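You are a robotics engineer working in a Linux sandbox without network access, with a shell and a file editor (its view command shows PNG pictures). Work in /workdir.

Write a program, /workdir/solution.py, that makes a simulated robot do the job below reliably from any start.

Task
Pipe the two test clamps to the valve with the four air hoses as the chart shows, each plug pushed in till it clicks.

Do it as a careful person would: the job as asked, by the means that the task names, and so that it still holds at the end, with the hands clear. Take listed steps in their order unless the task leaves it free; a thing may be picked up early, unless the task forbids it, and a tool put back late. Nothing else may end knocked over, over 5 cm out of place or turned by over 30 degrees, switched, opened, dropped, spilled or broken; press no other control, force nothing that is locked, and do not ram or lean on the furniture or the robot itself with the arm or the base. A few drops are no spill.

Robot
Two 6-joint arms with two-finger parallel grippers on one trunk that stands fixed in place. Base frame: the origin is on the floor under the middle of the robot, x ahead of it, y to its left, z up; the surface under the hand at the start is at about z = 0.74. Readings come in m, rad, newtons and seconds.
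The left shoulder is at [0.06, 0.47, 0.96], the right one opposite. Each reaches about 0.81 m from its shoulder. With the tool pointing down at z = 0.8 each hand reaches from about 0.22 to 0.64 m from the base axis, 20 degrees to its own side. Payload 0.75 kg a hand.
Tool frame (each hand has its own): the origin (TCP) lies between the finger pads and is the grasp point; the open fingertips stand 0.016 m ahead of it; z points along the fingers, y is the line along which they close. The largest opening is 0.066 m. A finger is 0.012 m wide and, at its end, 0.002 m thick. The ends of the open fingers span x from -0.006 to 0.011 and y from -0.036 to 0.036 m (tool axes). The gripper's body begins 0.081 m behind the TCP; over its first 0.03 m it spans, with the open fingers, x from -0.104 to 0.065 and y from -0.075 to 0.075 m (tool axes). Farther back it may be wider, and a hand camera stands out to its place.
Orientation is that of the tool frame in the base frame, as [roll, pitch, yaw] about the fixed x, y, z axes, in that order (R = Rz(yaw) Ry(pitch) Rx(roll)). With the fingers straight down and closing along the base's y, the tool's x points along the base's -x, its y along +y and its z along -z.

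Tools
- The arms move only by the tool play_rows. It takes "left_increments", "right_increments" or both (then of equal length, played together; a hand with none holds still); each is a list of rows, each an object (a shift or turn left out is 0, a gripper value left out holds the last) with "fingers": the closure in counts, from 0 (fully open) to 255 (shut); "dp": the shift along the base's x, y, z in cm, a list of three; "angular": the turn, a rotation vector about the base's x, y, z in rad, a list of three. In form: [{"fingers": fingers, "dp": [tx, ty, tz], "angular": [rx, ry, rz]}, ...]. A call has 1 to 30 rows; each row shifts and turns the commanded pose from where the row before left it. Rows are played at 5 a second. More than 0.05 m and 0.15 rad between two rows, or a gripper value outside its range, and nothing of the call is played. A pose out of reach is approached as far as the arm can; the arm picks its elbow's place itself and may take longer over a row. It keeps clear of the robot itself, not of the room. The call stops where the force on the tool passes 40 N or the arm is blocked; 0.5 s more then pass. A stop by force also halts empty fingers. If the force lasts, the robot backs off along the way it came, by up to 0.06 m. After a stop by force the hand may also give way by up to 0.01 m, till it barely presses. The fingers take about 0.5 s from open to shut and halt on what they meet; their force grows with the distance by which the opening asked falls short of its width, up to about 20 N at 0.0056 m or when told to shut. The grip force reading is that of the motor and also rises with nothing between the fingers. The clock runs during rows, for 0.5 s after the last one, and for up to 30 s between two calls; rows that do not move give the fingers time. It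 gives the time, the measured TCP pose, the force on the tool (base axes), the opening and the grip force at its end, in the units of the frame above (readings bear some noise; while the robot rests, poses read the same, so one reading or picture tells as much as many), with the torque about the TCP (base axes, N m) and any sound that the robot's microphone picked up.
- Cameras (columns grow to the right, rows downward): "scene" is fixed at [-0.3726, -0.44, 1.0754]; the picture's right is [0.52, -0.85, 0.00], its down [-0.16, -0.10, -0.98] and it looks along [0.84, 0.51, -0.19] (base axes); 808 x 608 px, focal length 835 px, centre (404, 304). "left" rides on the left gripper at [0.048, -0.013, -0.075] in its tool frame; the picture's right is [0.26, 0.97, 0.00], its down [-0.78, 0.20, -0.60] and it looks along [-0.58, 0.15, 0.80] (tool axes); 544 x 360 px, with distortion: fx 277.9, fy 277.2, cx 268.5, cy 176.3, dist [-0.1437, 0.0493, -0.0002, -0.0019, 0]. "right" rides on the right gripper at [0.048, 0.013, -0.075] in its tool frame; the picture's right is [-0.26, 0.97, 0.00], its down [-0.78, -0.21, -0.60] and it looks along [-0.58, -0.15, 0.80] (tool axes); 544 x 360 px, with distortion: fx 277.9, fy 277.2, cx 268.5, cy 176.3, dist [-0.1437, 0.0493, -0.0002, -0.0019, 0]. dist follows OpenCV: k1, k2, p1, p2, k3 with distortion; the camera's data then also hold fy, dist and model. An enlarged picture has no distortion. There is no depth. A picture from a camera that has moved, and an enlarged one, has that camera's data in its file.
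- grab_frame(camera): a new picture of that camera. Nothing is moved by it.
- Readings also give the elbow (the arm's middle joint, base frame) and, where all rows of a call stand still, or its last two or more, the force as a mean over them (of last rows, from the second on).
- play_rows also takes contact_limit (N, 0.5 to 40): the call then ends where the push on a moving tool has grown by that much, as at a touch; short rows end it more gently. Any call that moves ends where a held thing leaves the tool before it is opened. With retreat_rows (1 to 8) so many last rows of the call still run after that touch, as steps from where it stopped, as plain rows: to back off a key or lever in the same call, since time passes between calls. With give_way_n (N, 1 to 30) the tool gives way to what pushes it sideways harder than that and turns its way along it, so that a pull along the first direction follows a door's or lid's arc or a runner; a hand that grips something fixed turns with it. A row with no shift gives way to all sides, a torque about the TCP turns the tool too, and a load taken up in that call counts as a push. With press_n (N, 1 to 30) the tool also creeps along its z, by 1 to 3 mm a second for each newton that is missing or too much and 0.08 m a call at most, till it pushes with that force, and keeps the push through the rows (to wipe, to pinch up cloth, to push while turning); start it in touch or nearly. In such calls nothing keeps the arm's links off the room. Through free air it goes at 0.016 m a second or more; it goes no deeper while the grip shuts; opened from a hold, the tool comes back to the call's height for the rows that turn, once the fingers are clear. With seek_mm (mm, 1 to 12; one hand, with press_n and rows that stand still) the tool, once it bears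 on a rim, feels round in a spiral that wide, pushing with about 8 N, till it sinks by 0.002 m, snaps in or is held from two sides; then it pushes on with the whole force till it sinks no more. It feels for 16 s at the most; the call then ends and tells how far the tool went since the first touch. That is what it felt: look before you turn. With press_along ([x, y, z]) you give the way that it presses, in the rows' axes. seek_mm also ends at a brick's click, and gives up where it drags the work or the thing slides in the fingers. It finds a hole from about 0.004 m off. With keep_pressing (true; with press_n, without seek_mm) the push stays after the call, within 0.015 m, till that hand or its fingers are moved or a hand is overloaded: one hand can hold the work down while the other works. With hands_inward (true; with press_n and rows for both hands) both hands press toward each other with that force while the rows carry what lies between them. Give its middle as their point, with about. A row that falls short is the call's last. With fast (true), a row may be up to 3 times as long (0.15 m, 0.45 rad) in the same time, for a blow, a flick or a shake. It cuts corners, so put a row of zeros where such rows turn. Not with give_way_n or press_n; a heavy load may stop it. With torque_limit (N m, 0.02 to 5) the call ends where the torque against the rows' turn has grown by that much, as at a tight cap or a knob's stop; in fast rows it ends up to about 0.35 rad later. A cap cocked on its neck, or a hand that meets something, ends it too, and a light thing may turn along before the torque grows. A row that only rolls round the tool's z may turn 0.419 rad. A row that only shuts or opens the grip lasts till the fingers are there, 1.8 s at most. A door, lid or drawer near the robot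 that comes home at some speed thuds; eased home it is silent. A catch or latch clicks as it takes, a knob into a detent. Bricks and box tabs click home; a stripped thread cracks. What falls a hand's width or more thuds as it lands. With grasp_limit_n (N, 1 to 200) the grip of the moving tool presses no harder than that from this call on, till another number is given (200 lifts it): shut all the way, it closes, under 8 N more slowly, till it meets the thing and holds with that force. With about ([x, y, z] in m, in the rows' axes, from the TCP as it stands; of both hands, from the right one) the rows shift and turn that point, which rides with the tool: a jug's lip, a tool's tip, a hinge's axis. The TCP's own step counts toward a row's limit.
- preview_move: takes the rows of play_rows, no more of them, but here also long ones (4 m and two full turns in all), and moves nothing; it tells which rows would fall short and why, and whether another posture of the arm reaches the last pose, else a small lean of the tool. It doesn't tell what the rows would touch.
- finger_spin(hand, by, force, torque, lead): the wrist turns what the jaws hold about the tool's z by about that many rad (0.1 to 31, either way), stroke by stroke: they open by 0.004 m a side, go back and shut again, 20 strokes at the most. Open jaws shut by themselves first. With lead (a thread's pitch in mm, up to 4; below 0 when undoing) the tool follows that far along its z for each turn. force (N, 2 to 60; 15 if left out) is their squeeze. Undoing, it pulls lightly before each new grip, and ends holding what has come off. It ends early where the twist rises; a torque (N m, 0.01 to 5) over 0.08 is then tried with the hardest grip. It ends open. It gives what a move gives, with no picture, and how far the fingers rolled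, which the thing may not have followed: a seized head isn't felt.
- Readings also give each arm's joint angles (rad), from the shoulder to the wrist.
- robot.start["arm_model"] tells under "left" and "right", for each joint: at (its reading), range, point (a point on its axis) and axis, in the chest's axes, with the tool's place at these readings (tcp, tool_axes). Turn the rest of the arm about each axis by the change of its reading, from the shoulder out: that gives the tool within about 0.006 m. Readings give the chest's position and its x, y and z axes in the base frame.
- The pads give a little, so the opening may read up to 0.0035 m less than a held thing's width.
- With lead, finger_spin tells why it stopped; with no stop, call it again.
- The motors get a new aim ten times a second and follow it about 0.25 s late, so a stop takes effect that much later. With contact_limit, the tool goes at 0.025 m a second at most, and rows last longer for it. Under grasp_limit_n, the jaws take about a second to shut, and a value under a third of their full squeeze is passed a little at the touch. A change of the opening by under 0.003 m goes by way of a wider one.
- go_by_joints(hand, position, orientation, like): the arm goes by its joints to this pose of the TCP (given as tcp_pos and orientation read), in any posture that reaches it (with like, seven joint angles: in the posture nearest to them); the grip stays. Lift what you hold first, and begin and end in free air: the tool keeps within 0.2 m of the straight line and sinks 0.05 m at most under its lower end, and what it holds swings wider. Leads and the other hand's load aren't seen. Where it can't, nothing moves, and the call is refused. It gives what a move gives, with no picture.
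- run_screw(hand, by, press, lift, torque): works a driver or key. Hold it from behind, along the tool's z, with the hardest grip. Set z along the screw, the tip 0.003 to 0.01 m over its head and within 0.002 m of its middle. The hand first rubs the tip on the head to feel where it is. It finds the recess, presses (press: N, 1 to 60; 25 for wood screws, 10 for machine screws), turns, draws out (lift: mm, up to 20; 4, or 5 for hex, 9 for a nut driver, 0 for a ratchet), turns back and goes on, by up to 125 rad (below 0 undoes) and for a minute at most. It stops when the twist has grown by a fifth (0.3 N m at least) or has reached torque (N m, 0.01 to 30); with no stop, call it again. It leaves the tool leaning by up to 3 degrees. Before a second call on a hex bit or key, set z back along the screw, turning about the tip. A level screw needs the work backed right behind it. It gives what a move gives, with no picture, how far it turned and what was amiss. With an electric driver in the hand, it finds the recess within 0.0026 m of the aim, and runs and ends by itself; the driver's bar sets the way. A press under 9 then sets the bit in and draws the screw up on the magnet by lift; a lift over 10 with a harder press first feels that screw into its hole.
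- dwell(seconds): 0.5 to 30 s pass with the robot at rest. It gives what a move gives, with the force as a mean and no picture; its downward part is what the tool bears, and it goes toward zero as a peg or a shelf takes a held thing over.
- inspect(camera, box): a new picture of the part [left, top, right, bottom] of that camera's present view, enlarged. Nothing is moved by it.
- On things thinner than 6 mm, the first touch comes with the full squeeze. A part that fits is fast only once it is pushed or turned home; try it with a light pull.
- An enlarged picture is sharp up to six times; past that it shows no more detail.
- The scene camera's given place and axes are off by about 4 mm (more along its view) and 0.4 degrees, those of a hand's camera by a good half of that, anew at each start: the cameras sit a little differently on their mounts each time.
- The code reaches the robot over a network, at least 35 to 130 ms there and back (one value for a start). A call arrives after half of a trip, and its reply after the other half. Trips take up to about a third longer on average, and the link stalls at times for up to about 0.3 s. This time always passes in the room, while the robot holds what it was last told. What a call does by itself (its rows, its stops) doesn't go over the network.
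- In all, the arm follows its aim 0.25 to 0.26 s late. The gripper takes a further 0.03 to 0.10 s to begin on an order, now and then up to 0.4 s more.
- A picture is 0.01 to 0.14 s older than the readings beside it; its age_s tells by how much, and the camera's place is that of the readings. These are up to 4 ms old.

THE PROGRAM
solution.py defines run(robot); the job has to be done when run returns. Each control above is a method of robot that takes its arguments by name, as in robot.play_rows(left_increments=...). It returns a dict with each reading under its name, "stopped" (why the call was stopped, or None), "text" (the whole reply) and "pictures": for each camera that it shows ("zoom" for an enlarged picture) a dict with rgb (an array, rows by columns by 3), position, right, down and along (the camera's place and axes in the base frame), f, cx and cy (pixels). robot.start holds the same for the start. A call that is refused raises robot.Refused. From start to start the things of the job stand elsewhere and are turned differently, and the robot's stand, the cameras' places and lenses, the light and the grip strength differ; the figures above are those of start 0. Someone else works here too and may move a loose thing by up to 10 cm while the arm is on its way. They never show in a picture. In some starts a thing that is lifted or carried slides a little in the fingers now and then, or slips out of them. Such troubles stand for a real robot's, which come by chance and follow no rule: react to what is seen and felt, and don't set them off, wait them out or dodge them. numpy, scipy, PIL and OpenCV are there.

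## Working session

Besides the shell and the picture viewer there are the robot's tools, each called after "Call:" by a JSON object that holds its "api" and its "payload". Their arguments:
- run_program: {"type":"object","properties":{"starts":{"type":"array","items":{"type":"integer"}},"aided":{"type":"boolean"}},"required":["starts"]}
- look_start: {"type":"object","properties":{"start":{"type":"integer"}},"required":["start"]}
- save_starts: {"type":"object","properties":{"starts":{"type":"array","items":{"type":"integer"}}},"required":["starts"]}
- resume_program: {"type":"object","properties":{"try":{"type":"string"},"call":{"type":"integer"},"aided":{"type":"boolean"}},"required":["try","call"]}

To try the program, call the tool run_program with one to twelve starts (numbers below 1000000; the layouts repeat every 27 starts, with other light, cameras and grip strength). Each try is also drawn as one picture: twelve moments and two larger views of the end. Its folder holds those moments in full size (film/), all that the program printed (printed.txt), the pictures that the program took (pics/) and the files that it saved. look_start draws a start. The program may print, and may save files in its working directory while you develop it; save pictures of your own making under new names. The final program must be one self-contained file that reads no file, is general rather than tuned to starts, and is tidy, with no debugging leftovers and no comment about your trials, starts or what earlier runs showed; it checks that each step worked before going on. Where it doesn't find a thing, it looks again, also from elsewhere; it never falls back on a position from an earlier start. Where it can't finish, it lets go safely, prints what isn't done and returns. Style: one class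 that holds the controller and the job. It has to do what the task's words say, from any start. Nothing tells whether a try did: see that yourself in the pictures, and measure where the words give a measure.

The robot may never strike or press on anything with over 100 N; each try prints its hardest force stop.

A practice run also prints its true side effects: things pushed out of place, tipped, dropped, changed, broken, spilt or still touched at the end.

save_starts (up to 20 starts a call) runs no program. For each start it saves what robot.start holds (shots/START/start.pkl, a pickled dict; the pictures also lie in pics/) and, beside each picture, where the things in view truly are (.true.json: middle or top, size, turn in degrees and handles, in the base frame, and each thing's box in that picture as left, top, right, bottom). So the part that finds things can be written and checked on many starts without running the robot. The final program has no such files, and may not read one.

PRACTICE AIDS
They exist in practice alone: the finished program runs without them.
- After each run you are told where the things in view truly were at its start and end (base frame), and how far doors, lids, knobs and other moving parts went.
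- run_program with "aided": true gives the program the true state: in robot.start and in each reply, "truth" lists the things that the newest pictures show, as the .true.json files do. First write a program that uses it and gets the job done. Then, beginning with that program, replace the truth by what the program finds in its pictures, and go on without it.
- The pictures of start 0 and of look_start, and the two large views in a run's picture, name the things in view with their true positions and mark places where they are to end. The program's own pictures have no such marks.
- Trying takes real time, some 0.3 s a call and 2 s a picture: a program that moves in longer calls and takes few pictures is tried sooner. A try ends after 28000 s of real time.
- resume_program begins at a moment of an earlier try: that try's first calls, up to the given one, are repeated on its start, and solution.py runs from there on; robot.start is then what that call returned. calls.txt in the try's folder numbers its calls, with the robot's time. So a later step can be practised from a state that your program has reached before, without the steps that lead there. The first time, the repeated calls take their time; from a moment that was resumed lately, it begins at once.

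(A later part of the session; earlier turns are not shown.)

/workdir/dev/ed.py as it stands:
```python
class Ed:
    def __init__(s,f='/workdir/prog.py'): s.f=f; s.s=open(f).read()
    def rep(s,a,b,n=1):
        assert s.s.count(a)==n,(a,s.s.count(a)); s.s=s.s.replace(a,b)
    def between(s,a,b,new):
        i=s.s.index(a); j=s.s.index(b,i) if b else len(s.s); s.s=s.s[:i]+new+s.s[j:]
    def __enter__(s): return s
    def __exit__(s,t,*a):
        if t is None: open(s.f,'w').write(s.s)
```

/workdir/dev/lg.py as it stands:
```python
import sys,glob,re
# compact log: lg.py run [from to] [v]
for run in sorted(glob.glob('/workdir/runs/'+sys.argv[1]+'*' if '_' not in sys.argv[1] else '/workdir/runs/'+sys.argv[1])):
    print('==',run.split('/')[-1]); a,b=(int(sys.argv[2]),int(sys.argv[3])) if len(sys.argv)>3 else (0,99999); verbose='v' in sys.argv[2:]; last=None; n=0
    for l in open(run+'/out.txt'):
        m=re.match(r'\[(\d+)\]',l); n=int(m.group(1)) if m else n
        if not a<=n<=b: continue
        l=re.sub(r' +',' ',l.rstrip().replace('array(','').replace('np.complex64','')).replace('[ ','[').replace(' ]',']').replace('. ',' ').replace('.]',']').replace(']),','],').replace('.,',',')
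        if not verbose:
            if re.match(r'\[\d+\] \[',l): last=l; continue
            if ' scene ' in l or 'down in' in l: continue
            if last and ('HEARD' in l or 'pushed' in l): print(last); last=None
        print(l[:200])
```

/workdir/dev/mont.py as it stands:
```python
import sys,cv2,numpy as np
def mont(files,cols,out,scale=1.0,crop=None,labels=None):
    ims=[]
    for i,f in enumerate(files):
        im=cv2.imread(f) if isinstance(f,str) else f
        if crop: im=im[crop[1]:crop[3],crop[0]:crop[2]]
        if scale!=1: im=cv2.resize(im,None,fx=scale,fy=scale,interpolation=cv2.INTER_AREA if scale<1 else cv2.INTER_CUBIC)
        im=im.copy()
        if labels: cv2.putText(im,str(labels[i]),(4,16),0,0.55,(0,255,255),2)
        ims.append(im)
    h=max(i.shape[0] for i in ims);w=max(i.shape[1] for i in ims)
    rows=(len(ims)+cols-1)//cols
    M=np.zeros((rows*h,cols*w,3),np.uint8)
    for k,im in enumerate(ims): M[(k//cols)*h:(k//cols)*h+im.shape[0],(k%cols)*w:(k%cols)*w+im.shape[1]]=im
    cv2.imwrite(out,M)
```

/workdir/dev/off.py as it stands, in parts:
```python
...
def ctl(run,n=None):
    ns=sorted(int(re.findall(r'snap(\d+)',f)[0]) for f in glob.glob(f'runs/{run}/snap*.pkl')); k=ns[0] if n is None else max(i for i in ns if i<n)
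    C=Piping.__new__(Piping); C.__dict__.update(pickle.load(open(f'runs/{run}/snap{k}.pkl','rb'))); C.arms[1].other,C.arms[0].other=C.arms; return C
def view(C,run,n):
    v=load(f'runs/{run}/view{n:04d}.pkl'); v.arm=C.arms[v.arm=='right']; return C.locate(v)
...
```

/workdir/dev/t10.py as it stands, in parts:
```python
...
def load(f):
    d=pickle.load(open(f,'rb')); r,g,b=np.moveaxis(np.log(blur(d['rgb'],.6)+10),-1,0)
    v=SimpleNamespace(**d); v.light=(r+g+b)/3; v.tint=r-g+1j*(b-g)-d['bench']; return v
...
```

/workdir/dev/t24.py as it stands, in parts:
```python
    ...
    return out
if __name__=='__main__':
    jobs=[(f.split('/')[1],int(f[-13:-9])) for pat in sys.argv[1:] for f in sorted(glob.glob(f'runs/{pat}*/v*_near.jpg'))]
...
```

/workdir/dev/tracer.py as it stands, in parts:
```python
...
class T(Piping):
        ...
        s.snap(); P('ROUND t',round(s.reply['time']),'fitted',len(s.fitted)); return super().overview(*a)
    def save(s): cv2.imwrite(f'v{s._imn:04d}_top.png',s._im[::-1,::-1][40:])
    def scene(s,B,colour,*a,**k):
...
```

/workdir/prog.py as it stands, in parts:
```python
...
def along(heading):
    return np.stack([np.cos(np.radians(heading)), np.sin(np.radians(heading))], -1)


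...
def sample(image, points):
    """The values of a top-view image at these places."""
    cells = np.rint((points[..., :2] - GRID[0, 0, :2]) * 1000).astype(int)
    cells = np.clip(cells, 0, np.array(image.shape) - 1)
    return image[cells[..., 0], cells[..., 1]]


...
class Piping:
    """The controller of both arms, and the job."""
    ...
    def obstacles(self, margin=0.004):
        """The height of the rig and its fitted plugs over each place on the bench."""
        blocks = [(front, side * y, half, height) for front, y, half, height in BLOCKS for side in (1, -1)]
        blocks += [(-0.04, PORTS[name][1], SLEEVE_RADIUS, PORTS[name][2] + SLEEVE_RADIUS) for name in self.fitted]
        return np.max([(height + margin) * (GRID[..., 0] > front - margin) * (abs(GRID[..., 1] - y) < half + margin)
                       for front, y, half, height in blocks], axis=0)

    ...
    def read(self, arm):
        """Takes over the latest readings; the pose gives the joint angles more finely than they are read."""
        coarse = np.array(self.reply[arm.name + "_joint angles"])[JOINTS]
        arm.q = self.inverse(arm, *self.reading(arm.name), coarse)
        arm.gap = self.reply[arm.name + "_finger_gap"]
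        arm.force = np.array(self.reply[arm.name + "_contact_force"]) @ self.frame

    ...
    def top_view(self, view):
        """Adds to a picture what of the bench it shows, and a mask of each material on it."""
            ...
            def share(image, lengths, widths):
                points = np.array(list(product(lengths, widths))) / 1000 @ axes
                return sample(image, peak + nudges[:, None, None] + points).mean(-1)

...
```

```bash
cd /workdir && python3 dev/lg.py 078_start255 100 135 | cut -c1-200 | grep -v "scene b\|scene g"; echo; python3 dev/lg.py 078_start268 120 147 | cut -c1-200| grep -v "scene b\|scene r"; echo;  python3 dev/lg.py 078_start243 700 731 | cut -c1-200; echo;  python3 dev/lg.py 078_start252 625 690 | cut -c1-200 | grep -v "scene b"
```

```text
== 078_start255
[103] under black {'red', 'blue'}
[103] under blue {'red', 'green'}
[103] under green {'black', 'red'}
[103] ATTEMPT shift ['red']
[103] end [-33 -281 7.5]
[103] tow plan right r 0.0033 [-81.8 -222.7 16 132.1 0 0] open 15 cost 1.0 -> [-120 -350 20 115 0 0] 1.2
[103] take right 0.0033 [-81.8 -222.7 16 132.1 0 0] cost 1.0
[108] close [-76.4 -221.7 16 131.8 0 0] open 15 cost 1.0
[119] taken err [2.1 1.9 3.8 0.2 0.4 -0.2] gap 3.9 grip 25.5
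[121] STOPPED stopped in row 10 (right hand): the force on the tool passed its limit at 49 N (the readings are from after the stop); the commanded pose is now the measured one
[121] RECOVER RuntimeError('the right arm was stopped: stopped in row 10 (right hand): the force on the tool passed its limit at 49 N (the readings are from after the stop); the commanded pose is now 
[123] let go right [-75.7 -225.7 17.3 132.6 -0.7 0.4] gap 3.9
[127] ROUND t 193 fitted 1
[135] under black {'red', 'blue'}
[135] under blue {'red', 'green'}
[135] under green {'black'}
[135] ATTEMPT plug_in ['red', 'BELT SHUT']
[135] take right 0.0075 [54.3 -398.6 17 -40 25 0] cost 0.0

== 078_start268
[122] under blue {'black', 'red'}
[122] ATTEMPT shift ['green']
[122] end [-17 -110 7.5]
[122] tow plan right r 0.0075 [-20.3 -117.3 20.1 -84 -20 18] open 25 cost 1.44 -> [-80 -310 24.1 -90 -20 0] 1.0
[122] take right 0.0075 [-20.3 -117.3 20.1 -84 -20 18] cost 1.44
[126] close [-19.9 -121.1 20.7 -82.3 -20 25] open 25 cost 2.78
[136] STOPPED stopped in row 1 (right hand): the force on the tool passed its limit at 40 N (the readings are from after the stop); the commanded pose is now the measured one
[136] RECOVER RuntimeError('the right arm was stopped: stopped in row 1 (right hand): the force on the tool passed its limit at 40 N (the readings are from after the stop); the commanded pose is now t
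[136] let go right [-18.4 -120.1 21.6 -82.8 -20.5 25.5] gap 23.6
[140] ROUND t 212 fitted 0
[147] under blue {'black', 'red'}
[147] ATTEMPT plug_in ['black', 'B1']
[147] take left 0.0075 [-127.1 391.8 17 88 25 0] cost 0.0

== 078_start243
[702] under black {'blue', 'red', 'green'}
[702] ATTEMPT plug_in ['black', 'B1']
[702] take left 0.0075 [-117.1 210.8 17 88 25 0] cost 0.0
[706] close [-113.5 215.4 17 93.2 25 0] open 25 cost 0.0
[716] taken err [0.8 -2.8 3.8 0.1 -0.1 -0.5] gap 13.7 grip 32.9
[718] STOPPED stopped in row 12 (left hand): the force on the tool passed its limit at 43 N (the readings are from after the stop); the commanded pose is now the measured one
[718] RECOVER RuntimeError('the left arm was stopped: stopped in row 12 (left hand): the force on the tool passed its limit at 43 N (the readings are from after the stop); the commanded pose is now th
[720] let go left [-112.5 214.9 23.5 94.2 25.4 0.2] gap 13.7
[724] ROUND t 914 fitted 6
[731] under black {'blue', 'red', 'green'}
[731] ATTEMPT plug_in ['black', 'B1']
[731] take left 0.0075 [-117.9 211.8 17 92 25 0] cost 0.0

== 078_start252
[627] under black {'blue'}
[627] ATTEMPT shift ['green']
[627] end [-147 -71 7.5]
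[627] tow plan right r 0.0033 [-190.2 -112.4 16 69.6 0 0] open 16 cost 1.0 -> [-100 -310 20 -65 0 0] 2.4
[627] take right 0.0033 [-190.2 -112.4 16 69.6 0 0] cost 1.0
[632] close [-193.7 -112.8 16 57.7 0 0] open 16 cost 1.0
[643] taken err [0.6 0.8 1.4 0.1 0.3 -0.2] gap 3.4 grip 32.7
[645] STOPPED stopped in row 18 (right hand): the force on the tool passed its limit at 40 N (the readings are from after the stop); the commanded pose is now the measured one
[645] RECOVER RuntimeError('the right arm was stopped: stopped in row 18 (right hand): the force on the tool passed its limit at 40 N (the readings are from after the stop); the commanded pose is now 
[647] let go right [-189.5 -118.2 21.5 57.6 0.5 -0.9] gap 3.4
[651] ROUND t 826 fitted 5
[659] under black {'blue'}
[659] ATTEMPT shift ['green']
[659] end [-136 -79 7.5]
[659] tow plan right r 0.0033 [-193.8 -113.4 16 51.6 0 0] open 15 cost 1.0 -> [-100 -310 20 -65 0 0] 1.4
[659] take right 0.0033 [-193.8 -113.4 16 51.6 0 0] cost 1.0
[663] close [-205.3 -98.3 16 23.4 0 0] open 16 cost 1.0
[665] close [-197.5 -108 16 17.2 0 0] open 15 cost 1.0
[677] taken err [1 2.7 2.7 -0.1 0.3 0.4] gap 3.1 grip 33.3
[679] HEARD heard: pop
[680] let go right [-99.3 -309.6 20.8 -64.8 -0.2 -0.6] gap 3.1
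[684] ROUND t 876 fitted 5
[690] under black {'blue', 'green', 'red'}
[690] ATTEMPT plug_in ['green', 'A2']
[690] take right 0.0075 [-139.2 -135.3 17 8 25 0] cost 0.0
```

```bash
cd /workdir && cat dev/vm.py; ls runs/078_start265/v*top.png runs/078_start255/v*top.png runs/078_start268/v*top.png runs/078_start243/v*top.png runs/078_start252/v*top.png | sed 's/runs.078_start//; s/_top.png//' | tr '\n' ' '
```

```text
import sys,glob,os; sys.path.insert(0,'/workdir/dev')
from mont import mont
import cv2
# vm.py run pattern [slice] cols width
run=sys.argv[1]; run=sorted(glob.glob('/workdir/runs/'+run+'*'))[-1]
fs=sorted(glob.glob(run+'/'+sys.argv[2]))
sel=eval('fs'+sys.argv[3]) if sys.argv[3].startswith('[') else [f for f in fs if ''.join(c for c in os.path.basename(f) if c.isdigit()).lstrip('0') in sys.argv[3].split(',')]
cols=int(sys.argv[4]); w=int(sys.argv[5]); ims=[]
for f in sel:
    im=cv2.imread(f); k=w/im.shape[1]; ims.append(cv2.resize(im,None,fx=k,fy=k,interpolation=cv2.INTER_AREA))
mont(ims,cols,'/workdir/tmp/p1.png',1,None,[os.path.basename(f)[:-4] for f in sel])
243/v0038 243/v0104 243/v0137 243/v0169 243/v0222 243/v0258 243/v0325 243/v0358 243/v0391 243/v0446 243/v0481 243/v0519 243/v0591 243/v0619 243/v0650 243/v0702 243/v0731 243/v0796 243/v0828 243/v0856 243/v0911 252/v0038 252/v0074 252/v0109 252/v0178 252/v0211 252/v0241 252/v0302 252/v0372 252/v0405 252/v0435 252/v0490 252/v0528 252/v0595 252/v0627 252/v0659 252/v0690 252/v0802 252/v0857 252/v0929 252/v0961 252/v0990 252/v1043 255/v0038 255/v0103 255/v0135 255/v0168 255/v0201 255/v0253 255/v0314 255/v0370 255/v0457 255/v0489 255/v0520 255/v0571 255/v0607 255/v0674 255/v0705 255/v0757 255/v0822 255/v0854 255/v0885 255/v0912 255/v0940 255/v0969 255/v1019 265/v0038 265/v0108 265/v0140 265/v0173 265/v0225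 265/v0294 265/v0326 265/v0358 265/v0411 265/v0489 265/v0583 265/v0612 265/v0642 265/v0672 265/v0726 265/v0732 265/v0738 265/v0744 268/v0038 268/v0087 268/v0122 268/v0147 268/v0216 268/v0244 268/v0302 268/v0323 268/v0342 268/v0376 268/v0443 268/v0474 268/v0505 268/v0536 268/v0587 268/v0676 268/v0708 268/v0740 268/v0793 268/v0858 268/v0891 268/v0921 268/v0974 
```

```bash
cd /workdir && cat > dev/tops.py <<'E'
import sys,cv2,numpy as np,glob
ims=[]
for a in sys.argv[2:]:
    s,n=a.split('/'); im=cv2.imread(f'/workdir/runs/{sys.argv[1]}_start{s}/v{int(n):04d}_top.png')[:,150:-100]
    im=cv2.resize(im,None,fx=.72,fy=.72,interpolation=cv2.INTER_AREA); cv2.putText(im,a,(300,25),0,.7,(0,0,160),2); ims.append(cv2.copyMakeBorder(im,2,2,2,2,0))
ims+=[0*ims[0]]*(len(ims)%2)
cv2.imwrite('/workdir/tmp/p1.png',np.vstack([np.hstack(ims[i:i+2]) for i in range(0,len(ims),2)]))
E
python3 dev/tops.py 078 255/103 255/135 268/122 243/702 252/627 252/659 265/140 265/173
```

```text
(no output)
```

View /workdir/tmp/p1.png

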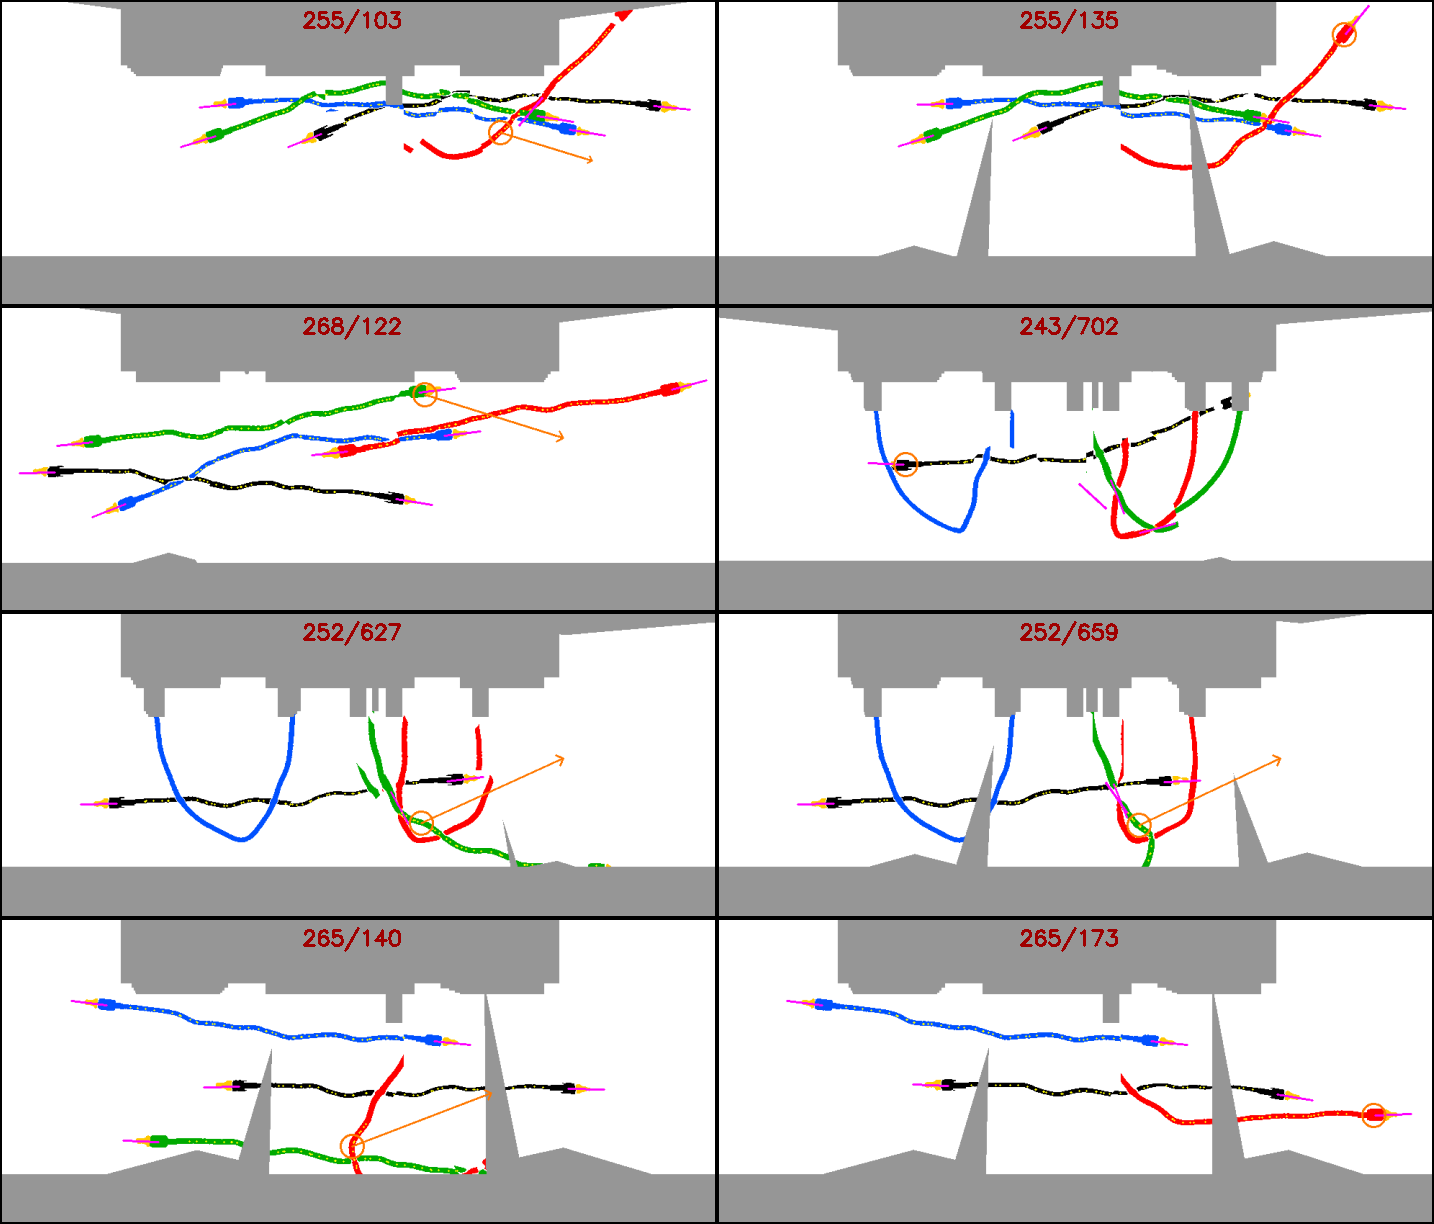

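```bash
cd /workdir && cat dev/off.py; python3 - <<'E'
import glob,re,numpy as np
good=[];bad=[]
for f in sorted(glob.glob('runs/06[0-4]*/out.txt')+glob.glob('runs/07[28]*/out.txt')):
    for l in open(f):
        m=re.match(r'\[(\d+)\]   scene (\w+) (\d) (\[.*\]) \d+ \| true (\[.*\])',l)
        if not m: continue
        P=eval(m.group(4),{'array':np.array,'np':np}); T=eval(m.group(5))
        for p,h,s in P:
            d=min([np.hypot(*(p-t[:2])) for t in T],default=999)
            (good if d<30 else bad).append((f[5:-8],int(m.group(1)),m.group(2),m.group(3),p.tolist(),h,s,round(d)))
print(len(good),len(bad)); s=np.array([g[6] for g in good]); print(np.histogram(s,np.arange(1.4,2.6,.1))[0])
for b in bad: print(b)
E
```

```text
"""offline: rebuild controller + views from a run"""
import sys,glob,pickle,re; sys.path[:0]=['/workdir','/workdir/dev']
from prog import *
from t10 import load
np.set_printoptions(precision=1,suppress=True,linewidth=200)
def ctl(run,n=None):
    ns=sorted(int(re.findall(r'snap(\d+)',f)[0]) for f in glob.glob(f'runs/{run}/snap*.pkl')); k=ns[0] if n is None else max(i for i in ns if i<n)
    C=Piping.__new__(Piping); C.__dict__.update(pickle.load(open(f'runs/{run}/snap{k}.pkl','rb'))); C.arms[1].other,C.arms[0].other=C.arms; return C
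def view(C,run,n):
    v=load(f'runs/{run}/view{n:04d}.pkl'); v.arm=C.arms[v.arm=='right']; return C.locate(v)
def bench(run,n=None):
    n=n or int(sorted(glob.glob(f'runs/{run}/v*_top.png'))[0][-12:-8]); C=ctl(run,n)
    return C,[view(C,run,j) for j in range(n-3,n+1)]
4813 9
[  13   10   38   62  121  262  255  527  545 1037 1943    0]
('060_start78', 529, 'green', '4', [-136.0, -67.0], -156, 1.43, 131)
('060_start81', 157, 'green', '4', [-82.0, -107.0], 76, 1.53, 32)
('062_start126', 232, 'red', '4', [-113.0, -105.0], 92, 1.54, 198)
('062_start147', 352, 'green', '4', [-64.0, -112.0], -64, 1.5, 148)
('062_start153', 396, 'red', '4', [-125.0, -83.0], -60, 1.59, 219)
('078_start252', 627, 'green', '4', [-147.0, -71.0], -152, 1.53, 143)
('078_start252', 659, 'green', '4', [-136.0, -79.0], -160, 1.64, 134)
('078_start255', 103, 'red', '4', [-33.0, -281.0], 140, 1.43, 173)
('078_start258', 174, 'red', '4', [-95.0, -68.0], 12, 1.53, 84)
```

```bash
cd /workdir && cat > tmp/feat.py <<'E'
import sys; sys.path[:0]=['/workdir','/workdir/dev']
from off import *
import prog
from multiprocessing import Pool
items=[]
for f in sorted(glob.glob('runs/06[0-4]*/out.txt')+glob.glob('runs/07[28]*/out.txt')):
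    for l in open(f):
        m=re.match(r'\[(\d+)\]   scene (\w+) (\d) (\[.*\]) \d+ \| true (\[.*\])',l)
        if not m: continue
        P=eval(m.group(4),{'array':np.array,'np':np}); T=eval(m.group(5))
        if any(s<1.8 for p,h,s in P): items.append((f[5:-8],int(m.group(1)),m.group(2),int(m.group(3)),T))
def one(it):
    run,n,colour,k,T=it; out=[]
    try:
        C=ctl(run,n); C.heights=C.obstacles()
        for j in range(n-k+1,n+1):
            v=view(C,run,j); rec={}
            fp=Piping.find_plugs
            def spy(masks,c):
                if c==colour: rec.update({a:b.copy() for a,b in masks.items()})
                return fp(masks,c)
            C.find_plugs=spy; C.top_view(v)
            for p in v.plugs:
                if p.colour!=colour: continue
                d=min([np.hypot(*(p.place[:2]*1000-t[:2])) for t in T],default=999)
                g=np.array(list(product(range(-50,51),range(-25,26))))/1000@np.array([along(p.heading),along(p.heading+90)])+p.place[:2]
                patch={a:sample(b,g).reshape(101,51) for a,b in rec.items()}; patch['seen']=sample(v.seen,g).reshape(101,51)
                out.append((run,n,colour,k,float(p.score),d,patch))
    except Exception as e: print(run,n,repr(e))
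    return out
if __name__=='__main__':
    print(len(items))
    with Pool(4) as p: R=sum(p.map(one,items),[])
    pickle.dump(R,open('tmp/feat.pkl','wb')); print(len(R))
E
nproc; time python3 tmp/feat.py; python3 - <<'E'
import pickle,numpy as np,cv2
R=pickle.load(open('/workdir/tmp/feat.pkl','rb'))
BG={'blue':(255,80,0),'black':(0,0,0),'green':(0,170,0),'red':(0,0,255),'brass':(0,200,255)}
def tile(r):
    im=np.full((101,51,3),150,np.uint8); im[r[6]['seen']]=255
    for k in BG: im[r[6][k]]=BG[k]
    im=cv2.resize(im[::-1],None,fx=1.5,fy=1.5,interpolation=0); cv2.putText(im,'%.2f'%r[4],(2,12),0,.45,(200,0,200) if r[5]>30 else (90,90,90),1+(r[5]>30)); cv2.putText(im,r[2][:3]+str(r[3]),(2,146),0,.4,(90,90,90),1); return cv2.copyMakeBorder(im,1,1,1,1,0)
S=[r for r in R if r[5]>30]+sorted([r for r in R if r[5]<=30 and r[4]<1.72],key=lambda r:r[4]); print(len(S))
t=[tile(r) for r in S][:120]; t+=[0*t[0]]*(-len(t)%20)
cv2.imwrite('/workdir/tmp/p1.png',np.vstack([np.hstack(t[i:i+20]) for i in range(0,len(t),20)]))
E
```

```text
2
124
284
89
real	1m23.123s
user	2m38.624s
sys	0m3.355s
```

View /workdir/tmp/p1.png

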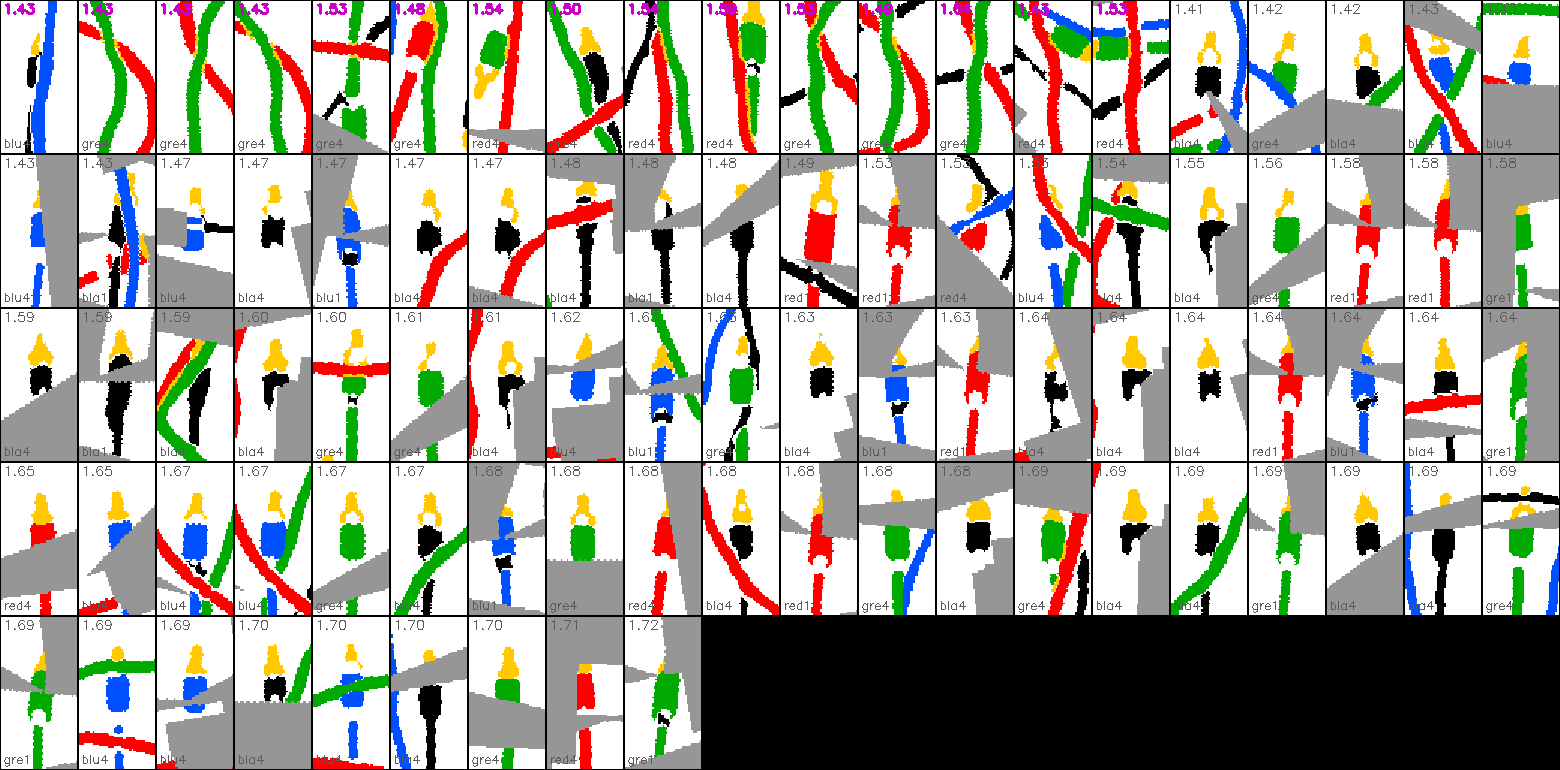

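```bash
cd /workdir/dev && python3 - <<'E'
from ed import Ed
with Ed() as e:
    e.rep('''            score = sleeve + brass + (hose - flanks) / 2
''','''            onwards = share(masks[colour], (24, 28, 32), range(-12, 13, 3))
            score = sleeve + brass + (hose - flanks) / 2 - 2 * onwards
''')
    e.rep('''"""Sleeves of this colour with brass at one end."""''','''"""Sleeves of this colour with brass at one end, beyond which the hose does not go on."""''')
E
cd /workdir; cp tmp/feat.pkl tmp/feat0.pkl; python3 tmp/feat.py; python3 - <<'E'
import pickle,collections
A,B=[pickle.load(open(f'/workdir/tmp/{n}.pkl','rb')) for n in ('feat0','feat')]
for R in (A,B): print(sum(r[5]>30 for r in R),sum(r[5]<=30 for r in R))
print([r[:6] for r in B if r[5]>30])
ca,cb=[collections.Counter(r[:4] for r in R if r[5]<=30) for R in (A,B)]; print(ca-cb,cb-ca)
E
python3 dev/lg.py 078_start268 122 137 | cut -c1-250 | tail -8; grep -h "down in" runs/078_start268/out.txt | head -4;  for s in 246/682/800 248/205/255 248/439/465 253/763/878 255/854/940 258/174/193 268/302/342; do IFS=/ read a b c <<< $s; python3 dev/lg.py 078_start$a $b $c | grep "==\|tow plan\|close\|taken\|RECOV\|end \|down in\|let go" | cut -c1-190; done
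```

```text
124
270
15 269
1 269
[('062_start153', 396, 'red', 4, 1.4333333333333333, np.float64(124.34226965472435))]
Counter() Counter()
[122] ATTEMPT shift ['green']
[122] end [-17 -110 7.5]
[122] tow plan right r 0.0075 [-20.3 -117.3 20.1 -84 -20 18] open 25 cost 1.44 -> [-80 -310 24.1 -90 -20 0] 1.0
[122] take right 0.0075 [-20.3 -117.3 20.1 -84 -20 18] cost 1.44
[126] close [-19.9 -121.1 20.7 -82.3 -20 25] open 25 cost 2.78
[136] STOPPED stopped in row 1 (right hand): the force on the tool passed its limit at 40 N (the readings are from after the stop); the commanded pose is now the measured one
[136] RECOVER RuntimeError('the right arm was stopped: stopped in row 1 (right hand): the force on the tool passed its limit at 40 N (the readings are from after the stop); the commanded pose is now t
[136] let go right [-18.4 -120.1 21.6 -82.8 -20.5 25.5] gap 23.6
[51]   down in 8 [(34.9, -3.2), (24.8, 2.9), (16.4, 1.9), (11.4, 2.4), (7.1, 2.2), (5.7, 2.5), (1.7, 8.1), (1.4, 23.8)]
[101]   down in 9 [(35.4, 1.3), (26.4, 1.6), (17.6, 1.6), (11.3, 1.8), (7.6, 1.7), (4.3, 2.3), (2.9, 5.0), (2.9, 10.5), (3.8, -2.0)]
[136]   down in 9 [(29.1, 0.3), (21.8, 2.8), (15.7, 3.3), (10.0, 3.3), (6.5, 2.6), (4.2, 3.3), (1.6, 3.7), (1.2, 5.4)]
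[161]   down in 9 [(32.1, 2.5), (23.1, 3.2), (16.1, 1.8), (10.5, 2.1), (7.3, 1.8), (4.2, 2.1), (2.2, 1.9), (1.6, 21.7), (3.5, -3.4)]
== 078_start246
[682] end [-470.9 212.4 3.3]
[682] tow plan left r 0.0033 [-220.6 87.2 16 346.2 0 0] open 16 cost 1.0 -> [-120 210 20 -90 0 0] 0.6
[686] close [-221.6 91.9 16 351 0 0] open 16 cost 1.0
[697] taken err [-0.3 -1.1 1.4 -360.2 0.3 -0.7] gap 3.2 grip 30.8
[701] let go left [-118.9 211.8 20.8 -90 -0.9 -0.3] gap 3.2
[712] end [-399.6 312.4 3.3]
[712] tow plan left r 0.0033 [-218.4 91.6 16 331.3 0 0] open 16 cost 1.0 -> [-120 150 20 -90 0 0] 0.8
[716] close [-212.5 106 16 337.9 0 0] open 16 cost 1.0
[718] close [-217.3 104.4 16 334.1 0 0] open 16 cost 1.0
[729] RECOVER RuntimeError('the left fingers do not hold what they should')
[729] let go left [-217.3 104.5 18.5 -25.9 0.3 -0.2] gap 0.4
[740] end [-487.3 67.6 3.3]
[740] tow plan left r 0.0033 [-208.9 127.1 16 11.6 0 0] open 12 cost 3.5 -> [-140 190 20 -90 0 0] 0.5
[744] close [-216.4 104.5 16 338.4 0 0] open 16 cost 1.0
[746] close [-216.8 105 16 336.4 0 0] open 16 cost 1.0
[758] RECOVER RuntimeError('the left fingers do not hold what they should')
[758] let go left [-216.2 102.3 18.6 -23.7 0.3 -0.6] gap 0.4
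[769] end [-493.6 100.1 3.3]
[769] tow plan left r 0.0033 [-238.8 122.7 16 5.1 0 0] open 16 cost 1.0 -> [-140 210 20 -90 0 0] 0.8
[773] close [-239.3 113.1 16 338.3 0 0] open 16 cost 1.0
[775] close [-229.2 108.8 16 340 0 0] open 16 cost 1.0
[786] taken err [-1.7 1.9 1.9 -360 0.2 -0.2] gap 2.2 grip 31.0
[789] let go left [-139.8 213.4 19.9 -90.5 -1 -0.3] gap 2.2
== 078_start248
[205] end [-384.5 315.7 3.3]
[205] tow plan left r 0.0033 [-225.7 86.2 18.2 314.2 -20 -10] open 16 cost 1.94 -> [-140 210 22.2 -90 -20 0] 0.4
[209] close [-214.3 106.4 18.2 338.3 -20 -10] open 16 cost 1.94
[211] close [-214.9 99.5 18.2 331.4 -20 -10] open 16 cost 1.94
[222] taken err [3.5 -3.3 4.5 -359.7 0.5 -0.3] gap 1.4 grip 25.4
[225] let go left [-138.4 208.4 26.6 -90.2 -20.3 -0.5] gap 1.4
[236] end [-344.7 333.2 3.3]
[236] tow plan left r 0.0033 [-214.8 62 17.1 337 -20 0] open 16 cost 1.5 -> [-120 150 21.1 -90 -20 0] 0.2
[240] close NONE
[242] close NONE
[244] close NONE
[244] RECOVER RuntimeError('no hold on the blue hose where it was seen')
[244] let go left [-174.8 44.8 80.5 -23.1 -19.7 -0.2] gap 45.4
[255] end [-392.5 312.6 3.3]
[255] tow plan left r 0.0033 [-224.6 85.9 18.2 307.9 -20 -10] open 16 cost 1.94 -> [-140 190 22.2 -90 -20 0] 0.7
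== 078_start248
[439] end [-17 358.2 3.3]
[439] tow plan left r 0.0033 [-80.2 227.8 16 -157.5 0 0] open 11 cost 4.0 -> [-140 210 20 -115 0 0] 0.7
[444] close [-114.6 216.5 16 -154.3 0 0] open 9 cost 4.0
[446] close [-111.2 217.3 16 -156.9 0 0] open 9 cost 4.5
[453] RECOVER RuntimeError('the left fingers do not hold what they should')
[453] let go left [-105 210.9 38.1 -157.2 -0.8 2.1] gap 0.0
[465] end [-75 223 7.5]
[465] tow plan left r 0.0075 [-72.3 221.8 16 24 0 0] open 20 cost 2.5 -> [-80 170 20 65 0 0] 1.0
== 078_start253
[763] end [57.8 355.7 3.3]
[763] tow plan left r 0.0033 [-140.8 229.2 16 -146 0 0] open 11 cost 4.0 -> [-180 170 20 -115 0 0] 1.2
[768] close [-139.2 230.9 16 -149 0 0] open 11 cost 4.0
[778] RECOVER RuntimeError('the left fingers do not hold what they should')
[778] let go left [-136.1 229 24.8 -148.6 -0.7 0.5] gap 0.0
[790] end [51.6 363.4 3.3]
[790] tow plan left r 0.0033 [-158.1 216.7 16 45.5 0 0] open 11 cost 4.0 -> [-180 150 20 65 0 0] 0.9
[794] close [-158.6 220.3 16 45.4 0 0] open 11 cost 4.0
[804] taken err [2.3 -3.5 8.6 -0.1 0.1 -0.9] gap 5.4 grip 21.3
[807] let go left [-180.5 149.5 19.5 65.1 0 -0.1] gap 5.4
[821] close [-174.3 220.4 18.3 24.8 25 8] open 20 cost 5.78
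[823] close [-176.4 219.6 18.3 24.7 25 8] open 20 cost 5.78
[834] RECOVER RuntimeError('the left fingers do not hold what they should')
[834] let go left [-177.2 215.8 23.7 24.7 25.1 7.5] gap 0.0
[845] end [-465.1 179.7 3.3]
[845] tow plan left r 0.0033 [-234.2 50.3 17.1 330.9 -20 0] open 16 cost 1.5 -> [-120 150 21.1 -90 -20 0] 0.9
[849] close [-233.2 56.2 17.1 343.8 -20 0] open 16 cost 1.5
[851] close [-233.4 55.8 17.1 341.6 -20 0] open 16 cost 1.5
[863] taken err [3.1 -5.8 3.7 -360.1 0.9 -0.9] gap 4.6 grip 21.5
[867] let go left [-121 154.4 23.1 -90.1 -20.7 0.1] gap 4.6
== 078_start255
[854] end [-490.7 152.1 3.3]
[854] tow plan left r 0.0033 [-224.9 80.1 17.1 347.8 -20 0] open 16 cost 1.5 -> [-140 210 21.1 -90 -20 0] 0.1
[858] close [-225.4 84.6 17.1 350.3 -20 0] open 16 cost 1.5
[870] taken err [2.1 -1.8 2 -360.3 0.3 -0.4] gap 3.9 grip 25.9
[874] let go left [-141.9 213.1 20.9 -90.4 -19.7 -0.8] gap 3.9
[885] end [-427.7 286.5 3.3]
[885] tow plan left r 0.0033 [-213.9 94.5 17.1 344.8 -20 0] open 16 cost 1.5 -> [-120 210 21.1 -90 -20 0] 0.1
[889] close [-215.6 106.9 17.1 337.6 -20 0] open 16 cost 1.5
[901] RECOVER RuntimeError('the left fingers do not hold what they should')
[901] let go left [-211.4 104.1 20.4 -22.3 -19.2 -0.2] gap 0.0
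[912] end [-409.4 302.9 3.3]
[912] tow plan left r 0.0033 [-194.5 89.2 17.1 349.1 -20 0] open 11 cost 4.5 -> [-120 170 21.1 -90 -20 0] 0.1
[916] close [-202.2 105.7 17.1 356.9 -20 0] open 16 cost 1.5
[918] close [-201.3 103.1 17.1 355.6 -20 0] open 14 cost 1.5
[929] RECOVER RuntimeError('the left fingers do not hold what they should')
[929] let go left [-198.9 99 19.8 -4.3 -19.3 -0.6] gap 0.0
[940] end [-441.1 260.6 3.3]
[940] tow plan left r 0.0033 [-220.9 90.6 18.2 326.1 -20 -10] open 16 cost 1.94 -> [-120 150 22.2 -90 -20 0] 0.2
== 078_start258
[174] end [-95 -68 7.5]
[174] tow plan right r 0.0075 [-100.6 -60.9 19.6 12 25 -25] open 20 cost 5.78 -> [-100 -170 23.6 -65 25 0] 0.8
[178] close NONE
[180] close NONE
[182] close NONE
[182] RECOVER RuntimeError('no hold on the red hose where it was seen')
[182] let go right [-115.7 -37 75.4 12.2 25 -24.8] gap 44.6
[193] end [-495.6 -134.6 3.3]
[193] tow plan right r 0.0033 [-226.7 -112.1 17.1 4.2 -20 0] open 16 cost 1.5 -> [-120 -210 21.1 90 -20 0] 0.3
== 078_start268
[302] end [-16 -111 7.5]
[302] tow plan right r 0.0033 [-39.2 -19.6 17.2 87.8 0 -10] open 16 cost 1.44 -> [-80 -210 21.2 90 0 0] 0.7
[307] close NONE
[309] close NONE
[311] close NONE
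[311] RECOVER RuntimeError('no hold on the green hose where it was seen')
[311] let go right [-50 2.1 85.7 87.9 0 -10.1] gap 26.7
[323] end [-16 -110 7.5]
[323] tow plan right r 0.0033 [-34.4 -47.2 18.2 289.2 25 10] open 16 cost 2.07 -> [-80 -250 22.2 -90 25 0] 1.8
[327] close NONE
[329] close NONE
[331] close NONE
[331] RECOVER RuntimeError('no hold on the green hose where it was seen')
[331] let go right [-46.8 -41.1 79.9 -70.9 25.1 10.2] gap 26.7
[342] end [-16 -107 7.5]
[342] tow plan right r 0.0075 [-21.3 -115 20.7 -84 -20 25] open 25 cost 2.78 -> [-80 -310 24.7 -90 -20 0] 0.7
```

```bash
cd /workdir && python3 - <<'E'
import glob,re
for f in sorted(glob.glob('runs/078*/out.txt')):
    txt=open(f).read().split('ROUND')
    for i,r in enumerate(txt[:-1]):
        m=re.search(r'\[(\d+)\]   end \[ *(-?[\d.]+) +(-?[\d.]+)',r); c=re.search(r"ATTEMPT shift \['(\w+)",r); fit=re.search(r'fitted (\d)',r)
        if m and float(m.group(2))<-255 and 'RECOVER' not in r:
            col=c.group(1); goal=re.search(r'let go \w+ \[(.*?)\]',r).group(1).split()[:5]; grip=re.findall(r'close \[(.*?)\]',r)[-1].split()[:2]
            nxt=re.search(r'scene %s 4 .*true (.*)'%col,txt[i+1]).group(1)
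            print(f[14:17],m.group(1),col,fit.group(1),grip,goal,[t for t in eval(nxt) if t[2]<30 or t[0]<-40][:1])
E
python3 dev/tops.py 078 246/682 246/712 255/854 255/885 248/173 248/205 258/751 258/782
```

```text
243 137 red 1 ['-219.8', '-104.7'] ['-139.6', '-196.3', '19.6', '90.5', '-1.1'] [(34, -375, 8, -36)]
243 358 blue 3 ['-219.9', '91.4'] ['-137.8', '191.9', '21.', '-90.1', '0.3'] [(-122, 440, 8, 76)]
243 619 green 5 ['-227.1', '-53.7'] ['-141.', '-151.3', '23.', '90.3', '-21.'] [(-242, -352, 8, -88)]
246 139 red 1 ['-208.1', '-107.1'] ['-140.2', '-193.8', '21.2', '90.3', '-1.'] [(-55, -432, 8, -66)]
246 682 blue 7 ['-221.6', '91.9'] ['-118.9', '211.8', '20.8', '-90.', '-0.9'] [(-305, 133, -203, -174)]
246 769 blue 7 ['-229.2', '108.8'] ['-139.8', '213.4', '19.9', '-90.5', '-1.'] [(-196, 388, 8, 78)]
248 173 blue 1 ['-225.4', '92.'] ['-139.5', '212.6', '23.4', '-89.7', '-20.'] [(-312, 138, -200, -173)]
248 205 blue 1 ['-214.9', '99.5'] ['-138.4', '208.4', '26.6', '-90.2', '-20.3'] [(-308, 138, -188, 175)]
248 255 blue 1 ['-212.', '92.1'] ['-139.7', '190.2', '25.1', '-89.9', '-20.3'] [(-104, 387, 9, 63)]
248 847 red 7 ['-205.1', '-98.9'] ['-138.8', '-172.9', '21.8', '90.', '-20.4'] [(-107, -383, 9, -54)]
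251 139 red 1 ['-221.5', '-113.9'] ['-157.8', '-208.5', '23.7', '90.2', '-20.6'] [(-120, -441, 8, -77)]
251 476 blue 5 ['-227.4', '94.3'] ['-161.2', '193.4', '23.1', '-90.2', '-20.1'] [(-123, 398, 8, 63)]
252 211 red 1 ['-231.2', '-115.5'] ['-140.', '-212.9', '20.5', '90.6', '-0.6'] [(49, -362, 8, -21)]
252 405 blue 3 ['-239.4', '86.3'] ['-140.9', '210.8', '19.9', '-90.5', '0.3'] [(-112, 424, 8, 73)]
253 174 red 1 ['-228.5', '-106.6'] ['-140.5', '-214.6', '19.9', '90.4', '-0.7'] [(-102, -440, 8, -72)]
253 547 blue 5 ['-220.3', '78.3'] ['-139.5', '192.7', '20.4', '-90.3', '-0.7'] [(-95, 420, 8, -109)]
253 845 black 7 ['-233.4', '55.8'] ['-121.', '154.4', '23.1', '-90.1', '-20.7'] [(-170, 366, 8, 69)]
254 320 red 3 ['-232.5', '-102.2'] ['-136.6', '-213.3', '23.6', '90.2', '0.2'] [(-187, -429, 8, -85)]
254 541 black 5 ['-225.2', '55.7'] ['-139.4', '171.2', '21.1', '-90.4', '-0.8'] [(-114, 407, 8, 79)]
254 729 blue 7 ['-229.3', '89.7'] ['-118.9', '212.7', '21.4', '-90.1', '-0.9'] [(-301, 106, -207, 178)]
254 760 blue 7 ['-231.', '87.2'] ['-116.', '173.6', '20.8', '-89.9', '-1.1'] [(-180, 401, 8, 85)]
255 168 red 1 ['-216.7', '-110.6'] ['-136.8', '-210.3', '22.9', '90.1', '-20.1'] [(-54, -396, 7, -56)]
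255 489 black 3 ['-214.5', '49.1'] ['-140.', '169.3', '26.', '-90.', '-19.7'] [(-77, 394, 8, 67)]
255 854 blue 7 ['-225.4', '84.6'] ['-141.9', '213.1', '20.9', '-90.4', '-19.7'] [(-304, 141, -199, 172)]
255 940 blue 7 ['-215.6', '103.4'] ['-118.5', '156.2', '21.3', '-89.8', '-20.5'] [(-112, 364, 8, 65)]
256 138 red 1 ['-215.7', '-101.8'] ['-140.6', '-192.4', '21.8', '90.2', '-20.3'] [(-69, -384, 8, -55)]
256 356 green 3 ['-228.3', '-52.4'] ['-137.8', '-153.9', '23.3', '90.', '-20.5'] [(-143, -349, 8, -69)]
256 712 blue 7 ['-225.6', '87.8'] ['-120.8', '212.6', '24.', '-89.9', '-20.'] [(-145, 423, 8, 71)]
258 193 red 1 ['-226.6', '-109.3'] ['-118.5', '-212.2', '22.5', '89.7', '-20.4'] [(-160, -403, 7, -71)]
258 751 blue 7 ['-225.7', '88.8'] ['-140.2', '210.7', '22.4', '-89.7', '-20.1'] [(-249, 409, 7, 100)]
265 140 red 1 ['-203.4', '-8.1'] ['-139.', '-208.8', '23.6', '89.9', '-20.2'] [(-171, -447, 8, -89)]
265 326 black 3 ['-226.3', '52.'] ['-139.6', '170.5', '23.2', '-89.7', '-20.2'] [(-154, 365, 8, 73)]
265 612 blue 5 ['-228.5', '79.4'] ['-140.9', '211.6', '21.6', '-90.1', '-20.1'] [(-251, 386, 8, -66)]
268 474 green 3 ['-190.5', '-179.8'] ['-141.3', '-191.8', '21.8', '90.2', '-20.3'] [(-300, -85, -213, -159)]
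268 505 green 3 ['-226.4', '-58.2'] ['-140.9', '-171.', '22.1', '90.5', '-20.4'] [(-138, -345, 8, -70)]
268 708 red 5 ['-215.6', '-99.4'] ['-119.1', '-192.4', '22.', '89.9', '-20.4'] [(-13, -359, 8, -43)]
268 891 blue 7 ['-213.6', '74.8'] ['-137.7', '210.1', '24.5', '-89.7', '-19.9'] [(-37, 410, 8, -118)]
```

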